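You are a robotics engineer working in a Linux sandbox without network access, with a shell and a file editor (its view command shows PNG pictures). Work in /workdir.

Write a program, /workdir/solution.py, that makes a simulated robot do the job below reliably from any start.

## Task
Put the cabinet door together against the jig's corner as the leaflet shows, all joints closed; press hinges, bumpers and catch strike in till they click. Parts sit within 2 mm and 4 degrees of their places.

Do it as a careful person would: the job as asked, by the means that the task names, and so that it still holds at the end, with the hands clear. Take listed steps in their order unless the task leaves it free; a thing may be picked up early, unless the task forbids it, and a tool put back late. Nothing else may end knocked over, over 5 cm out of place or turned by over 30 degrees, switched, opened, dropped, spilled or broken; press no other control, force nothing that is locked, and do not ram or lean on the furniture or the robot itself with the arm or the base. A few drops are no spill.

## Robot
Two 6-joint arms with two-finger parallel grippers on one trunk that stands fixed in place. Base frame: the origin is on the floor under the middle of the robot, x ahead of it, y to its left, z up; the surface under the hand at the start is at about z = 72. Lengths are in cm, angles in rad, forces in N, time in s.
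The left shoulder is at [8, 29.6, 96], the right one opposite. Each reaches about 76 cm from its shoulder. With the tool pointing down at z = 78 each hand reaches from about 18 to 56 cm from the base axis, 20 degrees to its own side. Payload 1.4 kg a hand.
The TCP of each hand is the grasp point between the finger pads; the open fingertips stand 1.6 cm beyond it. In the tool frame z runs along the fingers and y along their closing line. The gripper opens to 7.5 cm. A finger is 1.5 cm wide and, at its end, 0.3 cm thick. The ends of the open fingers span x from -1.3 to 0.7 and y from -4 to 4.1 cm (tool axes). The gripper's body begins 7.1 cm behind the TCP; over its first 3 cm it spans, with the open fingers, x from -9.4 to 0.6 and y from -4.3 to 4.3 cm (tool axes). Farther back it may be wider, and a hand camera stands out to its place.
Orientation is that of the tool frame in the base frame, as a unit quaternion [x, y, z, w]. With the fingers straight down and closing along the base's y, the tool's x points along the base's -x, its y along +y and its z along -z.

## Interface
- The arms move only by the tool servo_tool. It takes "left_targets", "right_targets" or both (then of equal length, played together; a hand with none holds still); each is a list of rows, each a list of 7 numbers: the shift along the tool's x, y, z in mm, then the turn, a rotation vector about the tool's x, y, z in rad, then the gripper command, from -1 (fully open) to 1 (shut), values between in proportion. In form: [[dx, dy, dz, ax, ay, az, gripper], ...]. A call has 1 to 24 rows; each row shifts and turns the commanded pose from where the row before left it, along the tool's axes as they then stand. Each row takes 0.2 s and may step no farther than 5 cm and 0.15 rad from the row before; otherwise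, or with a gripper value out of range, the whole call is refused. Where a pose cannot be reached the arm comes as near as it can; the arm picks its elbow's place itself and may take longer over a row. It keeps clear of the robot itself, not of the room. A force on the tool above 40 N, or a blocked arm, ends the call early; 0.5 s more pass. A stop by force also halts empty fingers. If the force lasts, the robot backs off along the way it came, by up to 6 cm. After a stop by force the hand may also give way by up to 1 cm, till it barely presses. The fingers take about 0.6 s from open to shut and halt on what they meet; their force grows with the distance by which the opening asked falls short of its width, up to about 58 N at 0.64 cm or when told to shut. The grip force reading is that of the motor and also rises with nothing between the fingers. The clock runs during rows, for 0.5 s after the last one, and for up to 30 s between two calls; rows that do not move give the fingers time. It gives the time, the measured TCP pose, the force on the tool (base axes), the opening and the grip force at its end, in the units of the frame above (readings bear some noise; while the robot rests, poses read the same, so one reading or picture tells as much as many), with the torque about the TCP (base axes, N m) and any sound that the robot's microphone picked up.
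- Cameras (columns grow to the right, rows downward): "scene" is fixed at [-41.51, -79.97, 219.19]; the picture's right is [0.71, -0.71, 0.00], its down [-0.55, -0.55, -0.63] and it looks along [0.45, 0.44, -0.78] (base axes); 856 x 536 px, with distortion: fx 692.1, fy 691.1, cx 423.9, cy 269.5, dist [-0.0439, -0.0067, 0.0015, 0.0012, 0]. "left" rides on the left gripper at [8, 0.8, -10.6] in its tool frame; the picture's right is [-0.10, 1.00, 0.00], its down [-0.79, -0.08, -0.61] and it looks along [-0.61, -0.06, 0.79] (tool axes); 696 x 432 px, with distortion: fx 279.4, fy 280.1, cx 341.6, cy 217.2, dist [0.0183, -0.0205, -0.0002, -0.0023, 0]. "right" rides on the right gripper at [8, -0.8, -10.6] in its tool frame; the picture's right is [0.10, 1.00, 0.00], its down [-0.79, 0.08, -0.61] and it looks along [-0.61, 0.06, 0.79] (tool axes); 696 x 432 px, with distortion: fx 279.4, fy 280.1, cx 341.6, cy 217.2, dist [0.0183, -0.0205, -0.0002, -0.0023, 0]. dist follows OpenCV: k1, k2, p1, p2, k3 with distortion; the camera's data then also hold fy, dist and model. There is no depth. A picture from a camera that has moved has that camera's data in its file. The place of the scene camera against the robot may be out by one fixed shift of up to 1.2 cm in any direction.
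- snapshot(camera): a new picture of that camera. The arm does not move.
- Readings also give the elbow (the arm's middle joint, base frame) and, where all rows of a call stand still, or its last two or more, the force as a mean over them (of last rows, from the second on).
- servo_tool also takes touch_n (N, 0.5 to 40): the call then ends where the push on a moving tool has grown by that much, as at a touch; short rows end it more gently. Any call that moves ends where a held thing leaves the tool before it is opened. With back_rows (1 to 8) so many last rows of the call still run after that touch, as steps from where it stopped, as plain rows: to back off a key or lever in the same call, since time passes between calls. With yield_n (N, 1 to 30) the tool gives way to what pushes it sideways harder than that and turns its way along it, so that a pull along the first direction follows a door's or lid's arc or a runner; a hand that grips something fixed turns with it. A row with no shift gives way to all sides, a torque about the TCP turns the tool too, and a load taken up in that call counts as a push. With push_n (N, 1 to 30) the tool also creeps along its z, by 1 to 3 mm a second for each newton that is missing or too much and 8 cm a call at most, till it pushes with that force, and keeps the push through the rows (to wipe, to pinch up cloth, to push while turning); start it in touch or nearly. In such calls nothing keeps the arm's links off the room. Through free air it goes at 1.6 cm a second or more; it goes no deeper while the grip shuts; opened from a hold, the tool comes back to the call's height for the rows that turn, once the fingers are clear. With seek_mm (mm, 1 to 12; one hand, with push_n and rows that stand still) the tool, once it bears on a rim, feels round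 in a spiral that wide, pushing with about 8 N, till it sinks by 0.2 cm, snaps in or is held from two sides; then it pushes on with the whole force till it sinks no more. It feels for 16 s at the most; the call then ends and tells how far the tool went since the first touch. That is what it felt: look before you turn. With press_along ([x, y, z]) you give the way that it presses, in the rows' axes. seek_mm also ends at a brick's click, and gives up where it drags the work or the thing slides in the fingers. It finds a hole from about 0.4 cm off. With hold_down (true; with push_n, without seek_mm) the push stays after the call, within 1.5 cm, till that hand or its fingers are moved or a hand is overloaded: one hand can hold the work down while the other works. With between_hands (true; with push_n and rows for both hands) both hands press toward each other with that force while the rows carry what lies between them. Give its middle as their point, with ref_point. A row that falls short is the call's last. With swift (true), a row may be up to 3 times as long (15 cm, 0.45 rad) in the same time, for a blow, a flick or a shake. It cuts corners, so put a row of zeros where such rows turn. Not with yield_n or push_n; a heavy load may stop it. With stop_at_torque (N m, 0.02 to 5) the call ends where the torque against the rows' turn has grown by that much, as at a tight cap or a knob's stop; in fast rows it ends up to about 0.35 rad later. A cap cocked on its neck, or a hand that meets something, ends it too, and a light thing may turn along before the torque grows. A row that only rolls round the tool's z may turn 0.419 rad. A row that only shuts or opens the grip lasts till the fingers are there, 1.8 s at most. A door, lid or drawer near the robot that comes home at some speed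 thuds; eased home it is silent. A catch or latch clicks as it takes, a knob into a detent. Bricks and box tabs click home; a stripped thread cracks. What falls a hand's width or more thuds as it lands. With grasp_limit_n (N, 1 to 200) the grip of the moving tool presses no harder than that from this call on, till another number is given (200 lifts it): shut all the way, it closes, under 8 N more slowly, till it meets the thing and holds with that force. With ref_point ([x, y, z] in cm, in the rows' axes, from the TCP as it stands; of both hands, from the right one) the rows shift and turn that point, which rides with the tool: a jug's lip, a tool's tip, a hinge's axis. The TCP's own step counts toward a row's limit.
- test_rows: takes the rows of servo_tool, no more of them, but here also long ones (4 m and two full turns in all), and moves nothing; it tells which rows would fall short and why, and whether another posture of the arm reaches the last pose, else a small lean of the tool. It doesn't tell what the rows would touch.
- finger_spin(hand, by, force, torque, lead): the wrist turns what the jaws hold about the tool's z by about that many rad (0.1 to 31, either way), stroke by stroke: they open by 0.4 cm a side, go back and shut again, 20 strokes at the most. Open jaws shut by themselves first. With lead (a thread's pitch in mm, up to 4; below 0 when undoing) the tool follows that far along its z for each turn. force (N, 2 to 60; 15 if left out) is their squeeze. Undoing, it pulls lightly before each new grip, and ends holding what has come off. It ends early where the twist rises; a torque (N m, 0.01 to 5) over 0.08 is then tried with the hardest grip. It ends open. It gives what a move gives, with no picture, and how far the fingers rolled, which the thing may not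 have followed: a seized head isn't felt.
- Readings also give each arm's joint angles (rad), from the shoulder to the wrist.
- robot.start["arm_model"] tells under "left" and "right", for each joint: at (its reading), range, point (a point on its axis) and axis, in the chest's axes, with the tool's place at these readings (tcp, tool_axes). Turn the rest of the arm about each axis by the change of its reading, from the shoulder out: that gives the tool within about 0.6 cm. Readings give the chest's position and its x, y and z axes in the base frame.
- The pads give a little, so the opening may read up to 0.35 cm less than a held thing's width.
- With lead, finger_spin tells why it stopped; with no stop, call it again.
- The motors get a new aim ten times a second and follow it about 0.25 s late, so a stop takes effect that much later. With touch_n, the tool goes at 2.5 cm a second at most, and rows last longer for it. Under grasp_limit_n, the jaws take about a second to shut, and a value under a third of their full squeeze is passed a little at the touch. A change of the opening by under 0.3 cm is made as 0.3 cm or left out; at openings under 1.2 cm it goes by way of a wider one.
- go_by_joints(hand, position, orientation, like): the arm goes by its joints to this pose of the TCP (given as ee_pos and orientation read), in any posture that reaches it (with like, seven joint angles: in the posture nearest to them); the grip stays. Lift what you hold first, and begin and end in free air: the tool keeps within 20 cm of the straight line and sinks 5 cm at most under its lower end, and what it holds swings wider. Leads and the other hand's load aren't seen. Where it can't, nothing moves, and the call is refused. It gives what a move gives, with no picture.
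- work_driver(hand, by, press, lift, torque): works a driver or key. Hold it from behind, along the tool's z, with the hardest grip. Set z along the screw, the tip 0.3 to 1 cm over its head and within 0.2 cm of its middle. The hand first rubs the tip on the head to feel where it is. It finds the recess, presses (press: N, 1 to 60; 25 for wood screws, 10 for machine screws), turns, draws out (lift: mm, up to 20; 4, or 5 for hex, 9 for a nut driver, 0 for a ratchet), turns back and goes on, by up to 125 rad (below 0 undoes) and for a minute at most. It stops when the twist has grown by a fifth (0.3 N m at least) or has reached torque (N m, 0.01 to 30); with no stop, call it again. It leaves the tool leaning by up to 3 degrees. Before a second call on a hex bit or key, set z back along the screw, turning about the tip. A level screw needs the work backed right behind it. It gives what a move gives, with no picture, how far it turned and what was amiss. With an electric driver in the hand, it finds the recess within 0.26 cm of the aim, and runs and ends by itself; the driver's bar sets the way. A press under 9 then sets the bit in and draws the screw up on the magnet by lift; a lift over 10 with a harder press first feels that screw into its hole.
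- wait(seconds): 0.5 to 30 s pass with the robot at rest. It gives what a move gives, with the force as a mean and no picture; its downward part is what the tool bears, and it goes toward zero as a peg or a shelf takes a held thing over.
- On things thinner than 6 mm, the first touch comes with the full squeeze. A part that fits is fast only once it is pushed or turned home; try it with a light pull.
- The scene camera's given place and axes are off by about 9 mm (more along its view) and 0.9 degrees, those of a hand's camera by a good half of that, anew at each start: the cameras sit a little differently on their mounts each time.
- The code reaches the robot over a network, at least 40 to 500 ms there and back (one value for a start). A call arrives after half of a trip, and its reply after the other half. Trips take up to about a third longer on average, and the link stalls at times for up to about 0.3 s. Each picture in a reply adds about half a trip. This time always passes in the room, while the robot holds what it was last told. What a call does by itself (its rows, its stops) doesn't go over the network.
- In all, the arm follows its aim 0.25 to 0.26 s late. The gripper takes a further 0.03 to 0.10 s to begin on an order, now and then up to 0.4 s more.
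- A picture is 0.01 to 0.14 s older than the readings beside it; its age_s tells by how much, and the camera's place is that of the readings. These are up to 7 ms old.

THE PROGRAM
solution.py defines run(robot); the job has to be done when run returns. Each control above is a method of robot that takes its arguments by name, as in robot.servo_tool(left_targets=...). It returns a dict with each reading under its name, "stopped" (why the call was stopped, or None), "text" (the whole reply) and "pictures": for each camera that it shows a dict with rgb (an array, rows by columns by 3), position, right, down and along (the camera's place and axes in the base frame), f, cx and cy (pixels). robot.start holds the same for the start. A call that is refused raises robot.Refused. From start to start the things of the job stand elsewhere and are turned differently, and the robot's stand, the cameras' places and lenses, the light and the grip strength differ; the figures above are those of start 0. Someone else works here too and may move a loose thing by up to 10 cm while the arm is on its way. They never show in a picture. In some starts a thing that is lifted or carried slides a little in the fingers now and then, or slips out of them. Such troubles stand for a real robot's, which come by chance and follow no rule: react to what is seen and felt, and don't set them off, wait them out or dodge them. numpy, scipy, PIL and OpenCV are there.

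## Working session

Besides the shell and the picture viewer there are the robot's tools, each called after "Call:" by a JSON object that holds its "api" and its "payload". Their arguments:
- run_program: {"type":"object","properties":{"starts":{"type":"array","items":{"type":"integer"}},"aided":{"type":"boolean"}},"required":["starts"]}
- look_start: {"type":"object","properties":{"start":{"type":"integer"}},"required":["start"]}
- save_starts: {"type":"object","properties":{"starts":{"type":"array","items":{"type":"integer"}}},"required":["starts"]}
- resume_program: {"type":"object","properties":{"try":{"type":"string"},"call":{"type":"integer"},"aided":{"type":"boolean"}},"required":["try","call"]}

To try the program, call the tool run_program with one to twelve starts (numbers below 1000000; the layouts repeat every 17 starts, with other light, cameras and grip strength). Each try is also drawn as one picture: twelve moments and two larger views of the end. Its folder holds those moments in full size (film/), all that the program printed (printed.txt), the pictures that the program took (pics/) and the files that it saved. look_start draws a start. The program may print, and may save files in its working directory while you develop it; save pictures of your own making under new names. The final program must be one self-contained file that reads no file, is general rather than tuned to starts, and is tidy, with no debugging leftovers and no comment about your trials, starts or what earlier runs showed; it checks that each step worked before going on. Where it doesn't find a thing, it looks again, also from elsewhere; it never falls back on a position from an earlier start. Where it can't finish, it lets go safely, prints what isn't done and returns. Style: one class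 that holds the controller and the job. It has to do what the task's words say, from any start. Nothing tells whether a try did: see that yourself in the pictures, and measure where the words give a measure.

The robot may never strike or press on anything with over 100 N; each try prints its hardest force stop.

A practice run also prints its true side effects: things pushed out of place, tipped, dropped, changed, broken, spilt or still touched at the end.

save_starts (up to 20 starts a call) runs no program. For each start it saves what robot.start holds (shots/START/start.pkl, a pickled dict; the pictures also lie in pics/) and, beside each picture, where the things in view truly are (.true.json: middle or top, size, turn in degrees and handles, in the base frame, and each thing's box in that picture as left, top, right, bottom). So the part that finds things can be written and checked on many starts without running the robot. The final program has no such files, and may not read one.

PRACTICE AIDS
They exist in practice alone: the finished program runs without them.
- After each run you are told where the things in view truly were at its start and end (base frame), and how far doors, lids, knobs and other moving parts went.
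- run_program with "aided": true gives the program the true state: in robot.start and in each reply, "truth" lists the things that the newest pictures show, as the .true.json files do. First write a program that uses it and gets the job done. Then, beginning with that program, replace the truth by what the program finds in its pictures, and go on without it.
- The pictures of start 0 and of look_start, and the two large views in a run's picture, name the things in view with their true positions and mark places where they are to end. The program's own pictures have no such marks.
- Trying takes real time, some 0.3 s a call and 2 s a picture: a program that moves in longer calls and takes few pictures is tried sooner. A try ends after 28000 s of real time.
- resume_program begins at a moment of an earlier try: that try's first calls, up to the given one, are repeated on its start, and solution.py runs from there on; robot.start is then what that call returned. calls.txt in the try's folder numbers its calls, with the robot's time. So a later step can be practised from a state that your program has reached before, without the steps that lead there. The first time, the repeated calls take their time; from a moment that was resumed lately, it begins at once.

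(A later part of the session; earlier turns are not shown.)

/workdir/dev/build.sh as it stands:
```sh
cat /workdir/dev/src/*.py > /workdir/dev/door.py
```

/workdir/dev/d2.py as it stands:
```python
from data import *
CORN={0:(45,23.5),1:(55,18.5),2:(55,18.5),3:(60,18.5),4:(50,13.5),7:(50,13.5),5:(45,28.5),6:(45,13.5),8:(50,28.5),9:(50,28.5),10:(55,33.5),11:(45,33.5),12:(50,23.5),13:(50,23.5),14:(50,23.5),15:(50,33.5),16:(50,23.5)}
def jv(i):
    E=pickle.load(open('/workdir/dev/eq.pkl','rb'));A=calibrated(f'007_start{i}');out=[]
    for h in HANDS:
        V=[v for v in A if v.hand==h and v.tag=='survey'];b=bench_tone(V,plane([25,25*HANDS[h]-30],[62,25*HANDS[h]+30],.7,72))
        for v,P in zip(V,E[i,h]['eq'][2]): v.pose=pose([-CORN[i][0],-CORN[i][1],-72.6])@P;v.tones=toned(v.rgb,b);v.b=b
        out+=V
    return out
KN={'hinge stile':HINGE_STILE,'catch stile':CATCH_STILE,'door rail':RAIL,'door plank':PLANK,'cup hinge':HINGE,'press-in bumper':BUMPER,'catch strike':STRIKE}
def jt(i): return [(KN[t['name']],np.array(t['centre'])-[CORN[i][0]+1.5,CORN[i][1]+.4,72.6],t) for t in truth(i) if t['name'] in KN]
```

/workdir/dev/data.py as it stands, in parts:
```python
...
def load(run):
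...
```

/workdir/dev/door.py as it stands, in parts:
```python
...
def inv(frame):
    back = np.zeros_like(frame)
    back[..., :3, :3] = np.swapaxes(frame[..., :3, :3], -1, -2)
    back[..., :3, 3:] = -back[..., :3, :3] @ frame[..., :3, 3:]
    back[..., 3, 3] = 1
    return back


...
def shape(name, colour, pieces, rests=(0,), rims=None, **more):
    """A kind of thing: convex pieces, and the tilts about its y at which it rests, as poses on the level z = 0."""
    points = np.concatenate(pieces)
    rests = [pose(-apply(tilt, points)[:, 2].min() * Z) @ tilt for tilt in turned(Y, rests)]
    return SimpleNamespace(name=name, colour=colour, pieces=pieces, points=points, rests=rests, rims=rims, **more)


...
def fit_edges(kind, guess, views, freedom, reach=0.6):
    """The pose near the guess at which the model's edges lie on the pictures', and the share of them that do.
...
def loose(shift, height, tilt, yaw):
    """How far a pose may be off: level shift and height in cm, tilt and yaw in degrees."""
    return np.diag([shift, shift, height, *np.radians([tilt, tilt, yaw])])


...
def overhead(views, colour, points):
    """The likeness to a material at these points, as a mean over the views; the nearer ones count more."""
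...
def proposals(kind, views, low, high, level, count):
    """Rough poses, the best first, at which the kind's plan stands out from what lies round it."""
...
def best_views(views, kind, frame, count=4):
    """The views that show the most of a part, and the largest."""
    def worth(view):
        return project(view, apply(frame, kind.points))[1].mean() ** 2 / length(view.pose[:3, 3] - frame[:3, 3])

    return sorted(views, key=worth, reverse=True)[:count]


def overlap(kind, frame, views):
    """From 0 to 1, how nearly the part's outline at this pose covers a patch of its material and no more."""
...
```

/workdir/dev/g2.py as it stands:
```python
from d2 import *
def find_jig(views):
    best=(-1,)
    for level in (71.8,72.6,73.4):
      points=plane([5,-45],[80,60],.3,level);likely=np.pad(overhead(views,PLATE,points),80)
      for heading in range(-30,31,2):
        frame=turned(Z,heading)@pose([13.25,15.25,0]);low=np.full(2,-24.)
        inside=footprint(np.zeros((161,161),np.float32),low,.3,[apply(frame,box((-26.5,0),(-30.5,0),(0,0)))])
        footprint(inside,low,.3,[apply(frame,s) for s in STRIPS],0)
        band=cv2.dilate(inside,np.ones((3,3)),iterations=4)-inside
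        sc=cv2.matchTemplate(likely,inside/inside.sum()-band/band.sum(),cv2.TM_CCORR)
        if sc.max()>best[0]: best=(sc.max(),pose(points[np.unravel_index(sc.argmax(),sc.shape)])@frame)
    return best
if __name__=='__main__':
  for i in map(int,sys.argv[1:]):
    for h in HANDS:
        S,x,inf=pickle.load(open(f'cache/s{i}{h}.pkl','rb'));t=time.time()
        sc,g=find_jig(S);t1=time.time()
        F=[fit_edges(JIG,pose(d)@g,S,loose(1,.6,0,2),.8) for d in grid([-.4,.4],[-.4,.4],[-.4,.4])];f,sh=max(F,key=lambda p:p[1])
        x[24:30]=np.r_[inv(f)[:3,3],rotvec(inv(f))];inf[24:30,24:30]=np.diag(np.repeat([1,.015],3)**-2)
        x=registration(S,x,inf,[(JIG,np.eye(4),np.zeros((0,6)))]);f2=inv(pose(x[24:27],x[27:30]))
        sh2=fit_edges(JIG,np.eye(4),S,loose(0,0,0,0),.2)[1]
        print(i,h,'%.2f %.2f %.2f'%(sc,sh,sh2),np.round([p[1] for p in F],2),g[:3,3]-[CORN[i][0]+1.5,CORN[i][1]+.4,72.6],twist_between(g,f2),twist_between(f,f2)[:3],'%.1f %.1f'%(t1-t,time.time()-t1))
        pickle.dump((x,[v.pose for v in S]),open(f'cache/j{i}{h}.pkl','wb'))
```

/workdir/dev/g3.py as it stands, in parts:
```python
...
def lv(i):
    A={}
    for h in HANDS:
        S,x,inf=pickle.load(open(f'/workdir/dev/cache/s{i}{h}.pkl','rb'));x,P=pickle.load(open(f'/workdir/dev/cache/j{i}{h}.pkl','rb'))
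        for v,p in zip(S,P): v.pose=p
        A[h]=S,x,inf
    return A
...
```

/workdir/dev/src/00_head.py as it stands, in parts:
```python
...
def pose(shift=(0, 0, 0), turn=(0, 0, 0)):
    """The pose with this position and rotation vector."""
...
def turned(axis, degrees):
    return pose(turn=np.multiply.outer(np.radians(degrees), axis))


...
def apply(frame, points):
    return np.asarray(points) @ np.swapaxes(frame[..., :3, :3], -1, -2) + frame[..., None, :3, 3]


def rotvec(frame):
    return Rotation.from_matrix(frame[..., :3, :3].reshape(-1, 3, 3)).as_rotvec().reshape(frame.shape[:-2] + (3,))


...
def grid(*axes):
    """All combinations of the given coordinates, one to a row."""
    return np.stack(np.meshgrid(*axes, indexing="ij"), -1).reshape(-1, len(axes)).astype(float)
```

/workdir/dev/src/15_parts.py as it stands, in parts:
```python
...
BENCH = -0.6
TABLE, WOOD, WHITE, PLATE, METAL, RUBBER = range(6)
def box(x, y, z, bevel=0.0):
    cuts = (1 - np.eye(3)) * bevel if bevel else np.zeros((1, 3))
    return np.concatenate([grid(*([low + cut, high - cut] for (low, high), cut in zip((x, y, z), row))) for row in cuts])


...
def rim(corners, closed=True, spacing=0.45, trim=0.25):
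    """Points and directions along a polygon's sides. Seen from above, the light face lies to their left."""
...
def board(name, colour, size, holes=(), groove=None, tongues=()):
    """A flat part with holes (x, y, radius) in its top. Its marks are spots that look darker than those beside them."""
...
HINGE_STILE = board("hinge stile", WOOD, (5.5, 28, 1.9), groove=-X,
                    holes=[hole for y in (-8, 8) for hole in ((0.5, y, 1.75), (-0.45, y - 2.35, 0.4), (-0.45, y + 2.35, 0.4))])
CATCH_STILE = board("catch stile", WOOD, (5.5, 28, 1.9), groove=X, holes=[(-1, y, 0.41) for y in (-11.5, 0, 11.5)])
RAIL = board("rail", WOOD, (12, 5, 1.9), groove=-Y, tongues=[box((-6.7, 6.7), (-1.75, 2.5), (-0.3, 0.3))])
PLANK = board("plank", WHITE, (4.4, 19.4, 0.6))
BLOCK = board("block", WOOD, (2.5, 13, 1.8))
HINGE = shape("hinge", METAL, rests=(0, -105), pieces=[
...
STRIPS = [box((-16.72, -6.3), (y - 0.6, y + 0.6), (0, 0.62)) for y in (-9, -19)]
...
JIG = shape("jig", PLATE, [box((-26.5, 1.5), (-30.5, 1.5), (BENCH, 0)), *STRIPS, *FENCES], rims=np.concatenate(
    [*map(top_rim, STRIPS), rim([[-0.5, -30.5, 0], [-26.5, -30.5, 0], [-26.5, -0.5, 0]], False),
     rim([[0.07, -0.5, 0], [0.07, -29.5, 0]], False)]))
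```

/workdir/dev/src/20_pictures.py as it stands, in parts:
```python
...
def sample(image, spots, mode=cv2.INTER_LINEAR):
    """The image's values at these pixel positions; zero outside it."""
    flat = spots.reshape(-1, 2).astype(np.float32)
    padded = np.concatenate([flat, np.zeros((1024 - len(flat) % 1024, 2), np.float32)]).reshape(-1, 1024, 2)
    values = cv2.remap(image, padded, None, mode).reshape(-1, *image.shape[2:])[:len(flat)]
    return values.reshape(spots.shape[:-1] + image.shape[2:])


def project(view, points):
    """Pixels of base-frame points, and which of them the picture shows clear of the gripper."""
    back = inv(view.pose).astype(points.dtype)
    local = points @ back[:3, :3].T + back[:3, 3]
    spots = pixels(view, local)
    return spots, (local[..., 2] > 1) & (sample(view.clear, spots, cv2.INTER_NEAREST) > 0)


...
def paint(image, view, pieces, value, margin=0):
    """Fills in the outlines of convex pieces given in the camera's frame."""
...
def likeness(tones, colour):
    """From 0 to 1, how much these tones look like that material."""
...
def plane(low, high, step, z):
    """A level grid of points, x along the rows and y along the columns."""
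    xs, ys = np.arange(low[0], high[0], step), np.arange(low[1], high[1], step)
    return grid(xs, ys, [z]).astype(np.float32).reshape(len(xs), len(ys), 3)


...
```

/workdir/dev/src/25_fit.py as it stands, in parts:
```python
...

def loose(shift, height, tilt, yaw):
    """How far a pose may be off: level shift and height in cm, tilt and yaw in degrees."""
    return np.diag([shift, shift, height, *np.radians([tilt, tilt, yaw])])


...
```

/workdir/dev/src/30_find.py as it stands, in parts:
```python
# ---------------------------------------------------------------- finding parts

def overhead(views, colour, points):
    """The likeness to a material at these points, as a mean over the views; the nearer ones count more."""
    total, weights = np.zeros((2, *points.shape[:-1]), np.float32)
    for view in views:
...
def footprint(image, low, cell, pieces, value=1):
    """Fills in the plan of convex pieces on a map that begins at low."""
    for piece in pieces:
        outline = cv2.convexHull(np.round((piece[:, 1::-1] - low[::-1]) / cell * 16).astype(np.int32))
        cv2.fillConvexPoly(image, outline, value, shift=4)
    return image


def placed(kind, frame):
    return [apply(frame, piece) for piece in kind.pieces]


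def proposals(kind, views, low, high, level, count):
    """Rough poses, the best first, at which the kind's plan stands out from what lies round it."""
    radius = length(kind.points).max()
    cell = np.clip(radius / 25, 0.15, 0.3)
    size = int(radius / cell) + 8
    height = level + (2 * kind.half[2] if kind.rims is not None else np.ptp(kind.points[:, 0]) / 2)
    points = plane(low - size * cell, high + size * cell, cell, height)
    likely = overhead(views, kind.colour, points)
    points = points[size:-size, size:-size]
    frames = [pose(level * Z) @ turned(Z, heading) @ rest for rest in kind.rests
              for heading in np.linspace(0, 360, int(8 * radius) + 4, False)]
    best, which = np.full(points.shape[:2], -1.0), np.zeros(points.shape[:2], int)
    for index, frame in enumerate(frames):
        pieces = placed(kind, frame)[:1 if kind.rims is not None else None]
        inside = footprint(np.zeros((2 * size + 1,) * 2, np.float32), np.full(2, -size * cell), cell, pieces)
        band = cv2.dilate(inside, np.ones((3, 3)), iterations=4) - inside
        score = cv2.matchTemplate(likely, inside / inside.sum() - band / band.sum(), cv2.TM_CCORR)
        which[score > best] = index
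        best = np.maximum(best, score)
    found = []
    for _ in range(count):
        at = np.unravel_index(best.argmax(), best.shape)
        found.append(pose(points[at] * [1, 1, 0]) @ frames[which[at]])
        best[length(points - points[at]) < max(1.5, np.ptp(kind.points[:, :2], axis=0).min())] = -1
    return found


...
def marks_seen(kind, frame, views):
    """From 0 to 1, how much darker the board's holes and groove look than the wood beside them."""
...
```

```bash
cd /workdir/dev; sed -i 's/\[CORN\[i\]\[0\]+1.5,CORN\[i\]\[1\]+.4,72.6\],t)/[CORN[i][0]+1.35,CORN[i][1]+.35,72.6],t)/' d2.py; cat > g4.py <<'E'
from g3 import *
lean=np.radians(28);up=np.array([np.sin(lean),0,np.cos(lean)])
LEAF=shape('leaflet',WHITE,[grid([0],np.linspace(-21,21,8),[0])+up*s for s in(0,30)],rims=rim([[0,21,0]+14*up,[0,21,0],[0,-21,0],[0,-21,0]+14*up],False))
for i in range(12):
    A=lv(i);V=A['left'][0]+A['right'][0]
    F=[fit_edges(LEAF,pose([2,-11.4,BENCH]+d),V,loose(1,0,0,2),1.) for d in grid([0,1.5],[-1.5,0,1.5],[0])];f,sh=max(F,key=lambda p:p[1])
    f2,sh2=fit_edges(LEAF,f,V,loose(1,0,3,2),.5)
    P=plane([10,-62],[30,30],.25,BENCH);pr=np.percentile(overhead(V,TABLE,P),85,axis=1);wall=P[(pr>.5).sum(),0,0]
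    g=proposals(BLOCK,V,np.array([-28,-67.]),np.array([20,-33.]),BENCH,2);B=[fit_edges(BLOCK,x,best_views(V,BLOCK,x,6),loose(.6,0.3,0,3),.8) for x in g]
    print(i,f[:3,3],rotvec(f)[2].round(3),np.round([p[1] for p in F],2),rotvec(f2),f2[:3,3],'%.2f'%sh2,'wall',wall,[(b[0][:3,3],round(b[1],2),round(overlap(BLOCK,b[0],best_views(V,BLOCK,b[0])),2)) for b in B])
E
python g4.py
```

```text
0 [  2.3   -11.541  -0.6  ] 0.003 [0.42 0.47 0.34 0.37 0.38 0.35] [-0.011 -0.025  0.005] [  2.428 -11.623  -0.6  ] 0.49 wall 21.25 [(array([  5.96 , -44.516,  -0.006]), np.float64(0.77), np.float64(0.4)), (array([  5.895, -41.835,   0.065]), np.float64(0.6), np.float64(0.34))]
1 [  3.788 -11.096  -0.6  ] 0.003 [0.31 0.49 0.33 0.49 0.51 0.47] [-0.005  0.024 -0.002] [  3.777 -11.04   -0.6  ] 0.52 wall 21.0 [(array([  6.001, -44.46 ,  -0.039]), np.float64(0.88), np.float64(0.38)), (array([  5.963, -41.784,   0.009]), np.float64(0.62), np.float64(0.29))]
2 [  3.812 -11.109  -0.6  ] 0.003 [0.4  0.46 0.34 0.46 0.53 0.48] [-0.005  0.023 -0.   ] [  3.808 -11.063  -0.6  ] 0.54 wall 20.75 [(array([  6.015, -44.45 ,  -0.168]), np.float64(0.88), np.float64(0.33)), (array([  5.819, -46.857,  -0.062]), np.float64(0.63), np.float64(0.31))]
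3 [  2.143 -11.546  -0.6  ] -0.004 [0.41 0.6  0.39 0.5  0.51 0.49] [-0.     0.03  -0.004] [  1.995 -11.536  -0.6  ] 0.69 wall 20.75 [(array([  5.941, -44.475,  -0.057]), np.float64(0.97), np.float64(0.28)), (array([  5.905, -47.104,  -0.038]), np.float64(0.71), np.float64(0.26))]
4 [  3.634 -11.259  -0.6  ] 0.004 [0.37 0.48 0.39 0.53 0.54 0.48] [-0.002  0.01   0.002] [  3.63  -11.254  -0.6  ] 0.54 wall 21.25 [(array([  6.022, -44.461,  -0.142]), np.float64(0.93), np.float64(0.39)), (array([  5.955, -41.785,  -0.074]), np.float64(0.64), np.float64(0.29))]
5 [  2.235 -13.16   -0.6  ] -0.015 [0.43 0.3  0.29 0.33 0.35 0.31] [ 0.    -0.007 -0.015] [  2.239 -13.166  -0.6  ] 0.43 wall 21.5 [(array([  5.927, -44.515,   0.084]), np.float64(0.79), np.float64(0.49)), (array([  5.831, -47.149,   0.139]), np.float64(0.55), np.float64(0.43))]
6 [  2.246 -11.473  -0.6  ] 0.002 [0.4  0.51 0.36 0.47 0.48 0.43] [-0.     0.002  0.001] [  2.235 -11.477  -0.6  ] 0.52 wall 21.25 [(array([  6.067, -44.484,  -0.107]), np.float64(0.75), np.float64(0.45)), (array([  5.913, -46.911,   0.008]), np.float64(0.56), np.float64(0.38))]
7 [  3.678 -12.41   -0.6  ] 0.008 [0.36 0.47 0.28 0.5  0.47 0.46] [0.003 0.006 0.01 ] [  3.669 -12.394  -0.6  ] 0.51 wall 21.25 [(array([  5.961, -44.439,  -0.014]), np.float64(0.81), np.float64(0.43)), (array([  5.822, -47.141,   0.085]), np.float64(0.59), np.float64(0.37))]
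8 [  3.52  -12.617  -0.6  ] 0.018 [0.51 0.4  0.31 0.53 0.51 0.5 ] [ 0.004 -0.016  0.022] [  3.523 -12.562  -0.6  ] 0.55 wall 21.5 [(array([  5.991, -44.481,  -0.004]), np.float64(0.85), np.float64(0.38)), (array([  6.042, -41.885,  -0.002]), np.float64(0.66), np.float64(0.34))]
9 [  3.526 -11.759  -0.6  ] 0.007 [0.27 0.44 0.27 0.45 0.5  0.45] [ 0.007 -0.01   0.012] [  3.536 -11.731  -0.6  ] 0.51 wall 21.25 [(array([  5.999, -44.462,  -0.036]), np.float64(0.92), np.float64(0.38)), (array([  5.963, -47.073,  -0.048]), np.float64(0.66), np.float64(0.33))]
10 [  2.125 -11.519  -0.6  ] -0.002 [0.39 0.53 0.39 0.47 0.51 0.47] [-0.001  0.025 -0.002] [  2.03  -11.534  -0.6  ] 0.57 wall 21.0 [(array([  6.007, -44.493,  -0.034]), np.float64(0.92), np.float64(0.46)), (array([  6.022, -41.916,  -0.022]), np.float64(0.7), np.float64(0.35))]
11 [  2.288 -11.451  -0.6  ] 0.003 [0.38 0.46 0.34 0.32 0.34 0.32] [ 0.003 -0.017  0.005] [  2.331 -11.436  -0.6  ] 0.49 wall 21.5 [(array([  6.031, -44.398,  -0.035]), np.float64(0.83), np.float64(0.39)), (array([  5.995, -47.08 ,  -0.008]), np.float64(0.57), np.float64(0.3))]
```

```bash
cd /workdir/dev; cat > g5.py <<'E'
from g3 import *
lean=np.radians(28);up=np.array([np.sin(lean),0,np.cos(lean)])
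LEAF=shape('leaflet',WHITE,[grid([0],np.linspace(-21,21,8),[0])+up*s for s in(0,30)],rims=rim([[0,21,0]+14*up,[0,21,0],[0,-21,0],[0,-21,0]+14*up],False))
A=lv(1);ims=[]
for v in (A['right'][0][4],A['right'][0][5],A['left'][0][4],A['left'][0][6]):
    im=(v.rgb.astype(float)*1.4).clip(0,255).astype(np.uint8)
    for x,col in((2.2,(255,0,0)),(3.7,(0,255,0))):
        sp,ok=project(v,apply(pose([x,-11.4,BENCH]),LEAF.rims[:,0]))
        for p in sp[ok]: im[int(p[1]+.5),int(p[0]+.5)]=col
    sp,ok=project(v,apply(pose([6,-44.47,-.05]),BLOCK.rims[:,0]))
    for p in sp[ok]: im[int(p[1]+.5),int(p[0]+.5)]=(255,0,0)
    ims.append(im)
show(ims,2)
E
python g5.py
```

```text
(no output)
```

View /workdir/v/a.png

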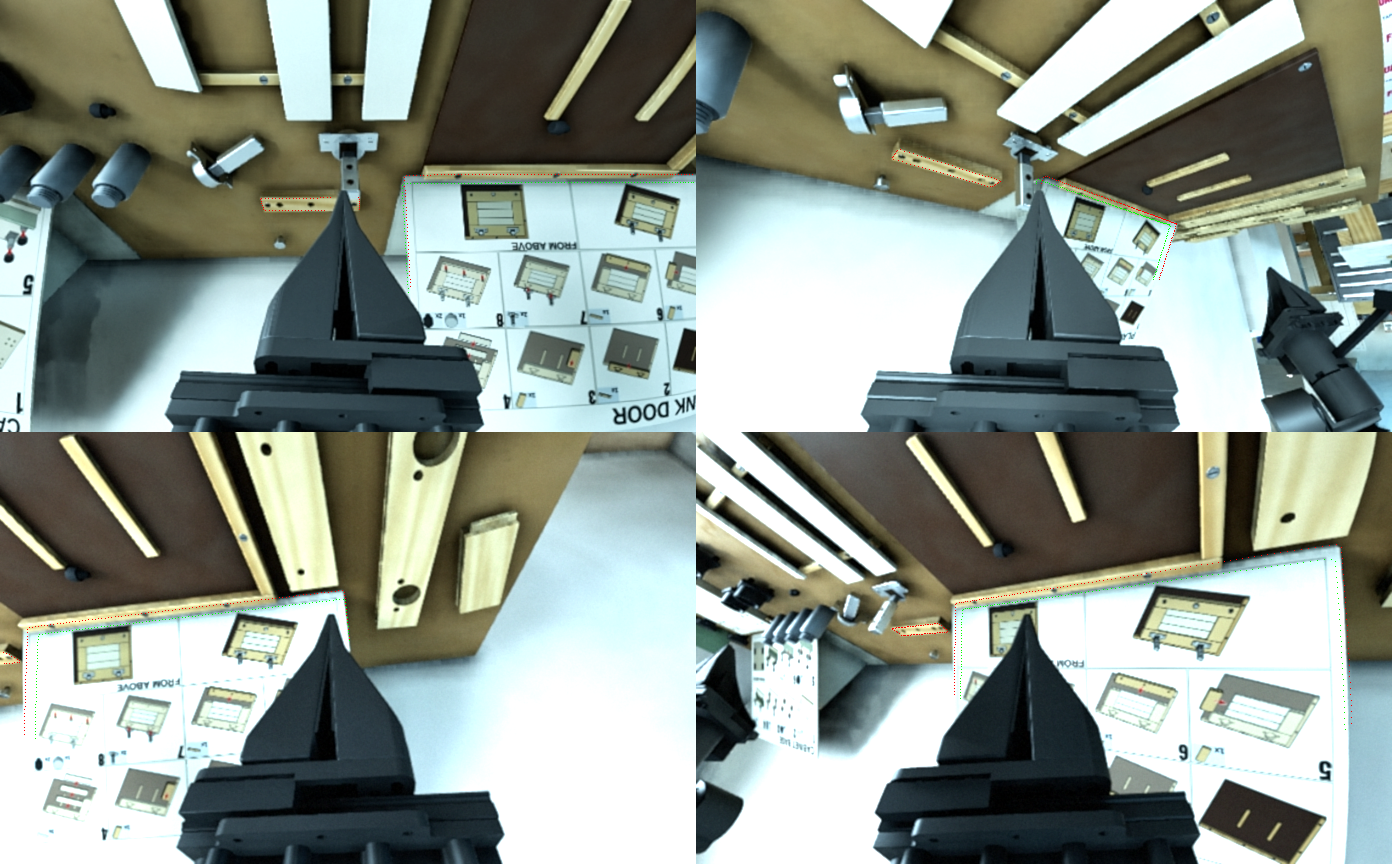

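```bash
cd /workdir/dev; python - <<'E'
p='src/15_parts.py';s=open(p).read()
s=s.replace('BLOCK = board("block", WOOD, (2.5, 13, 1.8))','BLOCK = board("block", WOOD, (2.5, 13, 1.5))')
s+='''LEAN = np.array([0.47, 0, 0.883])
LEAFLET = shape("leaflet", WHITE, [grid([0], np.linspace(-21, 21, 9), [0]) + np.linspace(0, 30, 9)[:, None] * LEAN],
                rims=rim([21 * Y + 14 * LEAN, 21 * Y, -21 * Y, -21 * Y + 14 * LEAN], False))
'''
s=s.replace("[grid([0], np.linspace(-21, 21, 9), [0]) + np.linspace(0, 30, 9)[:, None] * LEAN]","[grid(np.linspace(-21, 21, 9), np.linspace(0, 30, 7)) @ [Y, LEAN]]")
open(p,'w').write(s)
p='src/30_find.py';s=open(p).read()
s=s.replace('''def proposals(kind, views, low, high, level, count):
    """Rough poses, the best first, at which the kind's plan stands out from what lies round it."""''','''def proposals(kind, views, low, high, level, known, count):
    """Rough poses, the best first and none on a known thing, at which the kind's plan stands out from its surroundings."""''')
s=s.replace('''    points = points[size:-size, size:-size]
''','''    points = points[size:-size, size:-size]
    taken = [piece for thing in known if thing.kind.colour == kind.colour for piece in placed(thing.kind, thing.pose)]
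    free = footprint(np.ones(points.shape[:2], np.uint8), points[0, 0, :2], cell, taken, 0)
''') if False else s
s+='''

def find_jig(views):
    """The jig's pose in the frame of the views, by its dark plate."""
    best, middle = (-1, None), pose([13.25, 15.25, 0])
    for level in (71.8, 72.6, 73.4):
        points = plane([5, -45], [80, 60], 0.3, level)
        likely = np.pad(overhead(views, PLATE, points), 80)
        for frame in turned(Z, np.arange(-30, 31, 2)) @ middle:
            plan, low = np.zeros((161, 161), np.float32), np.full(2, -24)
            footprint(plan, low, 0.3, [apply(frame, box((-26.5, 0), (-30.5, 0), (0, 0)))])
            score = standing_out(likely, footprint(plan, low, 0.3, apply(frame, STRIPS), 0))
            if score.max() > best[0]:
                best = score.max(), pose(points.reshape(-1, 3)[score.argmax()]) @ frame
    return best_fit(JIG, pose(grid(*[[-0.4, 0.4]] * 3)) @ best[1], views, loose(1, 0.6, 0, 2), 0.8)


def find_wall(views):
    """The x at which the bench ends."""
    points = plane([5, -62], [40, 30], 0.25, BENCH)
    return points[(np.percentile(overhead(views, TABLE, points), 85, axis=1) > 0.5).sum(), 0, 0]


def clutter(views, things, wall):
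    """A height map of whatever dark or metal stands on the bench: what no two pictures see past."""
    points = plane(MAP_LOW, MAP_HIGH, 2 * CELL, BENCH)
    inside = (points[..., 0] > -28) & (points[..., 0] < wall - 0.8) & (points[..., 1] < 30)
    verdicts = []
    for view in views:
        solid = np.maximum(likeness(view.tones, METAL), likeness(view.tones, RUBBER)) > 0.4
        white = [piece for thing in things if thing.kind.colour == WHITE for piece in placed(thing.kind, thing.pose)]
        white.append(grid([wall], view.pose[1, 3] + np.linspace(-90, 90, 19), [BENCH, 10, 30]))
        unclear = paint(np.zeros_like(view.clear), view, [apply(inv(view.pose), piece) for piece in white], 1, margin=2)
        verdicts.append(np.where(solid, 1 - unclear, 2).astype(np.uint8) * view.clear)
    heights = np.full(inside.shape, BENCH, np.float32)
    for level in np.arange(0.2, 12, 0.5):
        column = np.float32(points[inside] * [1, 1, 0] + level * Z)
        votes = np.array([sample(verdict, project(view, column)[0], cv2.INTER_NEAREST) * project(view, column)[1]
                          for view, verdict in zip(views, verdicts)])
        solid, free = (votes == 1).sum(0), (votes == 2).sum(0)
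        inside[inside] = (solid >= 2) & (free < np.maximum(2, solid / 3))
        heights[inside] = level + 0.5
    heights[inside] = 30
    return heights.repeat(2, 0).repeat(2, 1)
'''
s=s.replace('''def proposals(''','''def standing_out(likely, plan):
    """For each place of the plan on the map, how much likelier its inside is than a band round it."""
    band = cv2.dilate(plan, np.ones((3, 3)), iterations=4) - plan
    return cv2.matchTemplate(likely, plan / plan.sum() - band / band.sum(), cv2.TM_CCORR)


def proposals(''')
s=s.replace('''        inside = footprint(np.zeros((2 * size + 1,) * 2, np.float32), np.full(2, -size * cell), cell, pieces)
        band = cv2.dilate(inside, np.ones((3, 3)), iterations=4) - inside
        score = cv2.matchTemplate(likely, inside / inside.sum() - band / band.sum(), cv2.TM_CCORR)
''','''        plan = footprint(np.zeros((2 * size + 1,) * 2, np.float32), np.full(2, -size * cell), cell, pieces)
        score = standing_out(likely, plan)
''')
s=s.replace('''    points = points[size:-size, size:-size]
''','''    taken = [piece for thing in known for piece in placed(thing.kind, thing.pose)[-2 if thing.kind is JIG else 0:]]
    footprint(likely, low - size * cell, cell, taken, 0)
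    points = points[size:-size, size:-size]
''')
s=s.replace('''# ---------------------------------------------------------------- finding parts
''','''# ---------------------------------------------------------------- finding parts

CELL, MAP_LOW, MAP_HIGH = 0.125, np.array([-40, -90]), np.array([30, 50])

''')
open(p,'w').write(s)
p='src/25_fit.py';s=open(p).read()
s=s.replace('''def loose(''','''def best_fit(kind, guesses, views, freedom, reach):
    return max((fit_edges(kind, guess, views, freedom, reach) for guess in guesses), key=lambda fit: fit[1])


def loose(''')
open(p,'w').write(s)
E
sh build.sh; cat > g6.py <<'E'
from g3 import *
def thing(k,p): return SimpleNamespace(kind=k,pose=p)
def boards(V):
    things=[thing(JIG,np.eye(4))]
    things.append(thing(LEAFLET,best_fit(LEAFLET,pose(grid([2],[-13,-11.5,-10],[BENCH])),V,loose(.3,0,0,1),1.)[0]))
    for kind,n,lev,fr in((HINGE_STILE,1,BENCH,loose(.6,0,0,3)),(CATCH_STILE,1,BENCH,loose(.6,0,0,3)),(RAIL,2,BENCH,loose(.6,0,0,5)),(PLANK,3,.2,loose(.6,.4,8,3)),(BLOCK,1,BENCH,loose(.6,0,0,3))):
        R=[]
        for g in proposals(kind,V,low,high,lev,things,n+2):
            S=best_views(V,kind,g,6);Q=[]
            for flip in (0,180)[:1+(len(kind.marks)>0)]:
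                f,sh=fit_edges(kind,g@turned(Z,flip),S,fr,.8);Q.append((sh*(.5+marks_seen(kind,f,S) if len(kind.marks) else 1),sh,f))
            R.append(max(Q,key=lambda r:r[0]))
        R.sort(key=lambda r:-r[0]);things+=[thing(kind,r[2]) for r in R[:n]];print(kind.name,[(round(float(r[0]),2),*r[2][:2,3].round(1).tolist()) for r in R[:n+1]],end=' ')
    print();return things
if __name__=='__main__':
  for i in map(int,sys.argv[1:]):
    A=lv(i);V=A['left'][0]+A['right'][0];t=time.time();T=boards(V);t1=time.time();w=find_wall(V);H=clutter(V,T,w);print(i,t1-t,time.time()-t1)
    pickle.dump(([(th.kind.name,th.pose) for th in T],w,H),open(f'cache/t{i}.pkl','wb'))
E
python g6.py 0 1 2 3 4 5 > o1.txt 2>&1 & python g6.py 6 7 8 9 10 11 > o2.txt 2>&1; wait; cat o1.txt o2.txt; cat > g7.py <<'E'
from g3 import *
K={k.name:k for k in(JIG,LEAFLET,HINGE_STILE,CATCH_STILE,RAIL,PLANK,BLOCK)};ims=[]
for i in range(12):
    T,w,H=pickle.load(open(f'cache/t{i}.pkl','rb'));im=cv2.applyColorMap(((H-BENCH)*25).clip(0,255).astype(np.uint8),cv2.COLORMAP_JET)[...,::-1].copy();im[H<-.5]=0
    for n,p in T:
        for pc in placed(K[n],p): cv2.polylines(im,[cv2.convexHull(((pc[:,1::-1]-MAP_LOW[::-1])/CELL).astype(np.int32))],True,(255,255,255),2)
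    for k,c,t in jt(i): cv2.circle(im,tuple(((c[:2]-MAP_LOW)/CELL)[::-1].astype(int)),5,(255,0,255),-1)
    ims.append(im[::-1,::-1][50:500,120:])
show(ims,3,.5)
E
python g7.py
```

```text
hinge stile [(1.09, -7.9, 15.2), (0.36, -15.2, 4.3)] catch stile [(1.28, -15.2, 4.3), (0.57, -20.4, 4.4)] rail [(1.19, -18.5, 26.3), (0.83, -1.3, 25.6), (0.47, -23.3, 26.0)] plank [(0.95, -16.3, -43.6), (0.94, -15.1, -51.4), (0.85, -18.1, -36.8), (0.55, -12.0, -43.7)] block [(0.83, 6.0, -44.5), (0.62, 6.0, -41.8)] 
0 6.276574611663818 1.0838801860809326
hinge stile [(0.98, -5.4, 17.0), (0.46, -14.3, 6.1)] catch stile [(1.35, -14.3, 6.1), (0.56, -19.5, 6.1)] rail [(1.1, -20.9, 25.1), (0.54, 0.7, 26.1), (0.49, -15.7, 25.0)] plank [(0.97, -19.2, -55.1), (0.87, -16.2, -36.2), (0.8, -16.3, -43.7), (0.64, -12.5, -36.2)] block [(0.87, 5.9, -44.5), (0.37, -13.1, -19.8)] 
1 4.870437145233154 1.157700777053833
hinge stile [(1.18, -13.7, 16.7), (0.52, -13.2, 8.8)] catch stile [(1.28, -13.2, 8.8), (0.56, -18.9, 8.9)] rail [(1.16, 8.6, 23.1), (1.0, -21.4, 26.4), (0.41, -26.6, 26.0)] plank [(0.98, -18.4, -43.6), (0.93, -15.4, -50.5), (0.91, -17.8, -35.7), (0.6, -13.1, -35.2)] block [(0.81, 5.8, -44.4), (0.64, 5.8, -41.8)] 
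2 5.280329942703247 1.0172474384307861
hinge stile [(0.84, -9.2, 16.5), (0.57, -13.8, 7.4)] catch stile [(1.29, -13.8, 7.4), (0.52, -19.6, 7.1)] rail [(1.13, -17.7, 26.3), (0.67, 1.3, 25.5), (0.27, 5.9, 24.3)] plank [(0.91, -17.7, -50.7), (0.9, -14.2, -43.5), (0.88, -9.5, -36.3), (0.57, -9.4, -43.4)] block [(0.97, 5.8, -44.5), (0.27, -13.1, -9.5)] 
3 5.364675283432007 0.914137601852417
hinge stile [(1.39, -8.6, 16.8), (0.47, -13.8, 8.1)] catch stile [(1.39, -13.7, 8.1), (0.56, -19.1, 8.3)] rail [(1.24, -18.3, 26.7), (0.92, 0.4, 26.5), (0.22, -5.0, 25.4)] plank [(0.99, -7.6, -44.0), (0.98, -17.1, -50.7), (0.98, -16.9, -35.8), (0.57, -12.0, -35.9)] block [(0.9, 5.9, -44.5), (0.65, 5.8, -47.1)] 
4 6.515876054763794 1.4137582778930664
hinge stile [(1.15, -12.2, 16.0), (0.47, -15.5, 7.1)] catch stile [(1.18, -15.5, 7.1), (0.61, -21.2, 7.4)] rail [(0.92, -15.1, 26.5), (0.47, 3.2, 25.6), (0.26, -1.5, 26.4)] plank [(0.84, -14.8, -44.3), (0.8, -16.9, -36.5), (0.77, -13.9, -53.7), (0.56, -11.0, -44.6)] block [(0.71, 6.0, -44.5), (0.55, 6.0, -41.9)] 
5 5.128276109695435 0.9524900913238525
hinge stile [(1.3, -15.6, 15.3), (0.46, -14.5, 5.9)] catch stile [(1.41, -14.5, 5.9), (0.64, -20.1, 5.7)] rail [(1.35, -14.9, 23.9), (0.7, 6.2, 19.5), (0.37, -10.0, 24.2)] plank [(0.99, -14.9, -53.5), (0.98, -16.7, -44.8), (0.95, -15.0, -36.1), (0.66, -19.8, -36.7)] block [(0.76, 6.0, -44.5), (0.56, 5.9, -47.0)] 
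6 6.68171763420105 1.2245278358459473
hinge stile [(1.23, -11.1, 16.8), (0.53, -14.2, 7.2)] catch stile [(1.34, -14.2, 7.2), (0.5, -19.7, 7.2)] rail [(1.32, -21.4, 25.6), (0.52, 2.2, 27.6), (0.44, -26.5, 26.6)] plank [(0.98, -18.4, -50.5), (0.92, -15.9, -42.8), (0.9, -17.7, -35.5), (0.52, -13.1, -35.2)] block [(0.81, 5.9, -44.4), (0.6, 5.9, -47.1)] 
7 4.708865404129028 1.0516531467437744
hinge stile [(1.17, -9.5, 15.6), (0.43, -15.2, 7.5)] catch stile [(1.29, -15.2, 7.5), (0.54, -9.7, 7.9)] rail [(1.02, -1.6, 24.3), (0.98, -17.5, 25.7), (0.25, -27.7, 15.9)] plank [(0.92, -17.9, -53.5), (0.85, -15.6, -44.7), (0.82, -16.4, -36.3), (0.57, -11.1, -44.6)] block [(0.85, 6.0, -44.5), (0.67, 6.0, -41.9)] 
8 4.843913555145264 1.1974303722381592
hinge stile [(1.31, -10.9, 14.7), (0.47, -13.9, 6.6)] catch stile [(1.35, -13.9, 6.6), (0.46, -8.4, 6.4)] rail [(1.19, -17.8, 26.4), (0.6, 12.3, 22.7), (0.38, -13.1, 25.5)] plank [(0.88, -15.3, -50.6), (0.88, -14.0, -43.6), (0.85, -17.3, -35.9), (0.55, -9.5, -43.4)] block [(0.91, 6.0, -44.5), (0.69, 6.0, -41.8)] 
9 6.038633823394775 1.1766972541809082
hinge stile [(1.12, -11.7, 15.8), (0.4, -13.9, 6.3)] catch stile [(1.15, -13.9, 6.3), (0.46, -19.6, 6.2)] rail [(1.05, -2.6, 23.8), (1.05, -20.0, 26.7), (0.39, 4.4, -44.2)] plank [(0.89, -18.7, -36.0), (0.86, -15.4, -44.2), (0.82, -14.6, -51.6), (0.6, -14.1, -35.7)] block [(0.93, 6.0, -44.5), (0.69, 6.0, -41.9)] 
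10 6.324871778488159 1.1591804027557373
hinge stile [(1.15, -7.1, 15.9), (0.39, -13.4, 8.4)] catch stile [(1.4, -13.4, 8.4), (0.45, -18.9, 8.3)] rail [(1.24, -19.2, 25.1), (0.8, 4.6, 26.0), (0.47, 0.2, 25.1)] plank [(0.97, -17.0, -55.0), (0.89, -15.6, -34.7), (0.85, -17.0, -42.0), (0.57, -11.2, -34.7)] block [(0.81, 6.0, -44.4), (0.62, 6.0, -41.7)] 
11 5.812173128128052 1.2534053325653076
```

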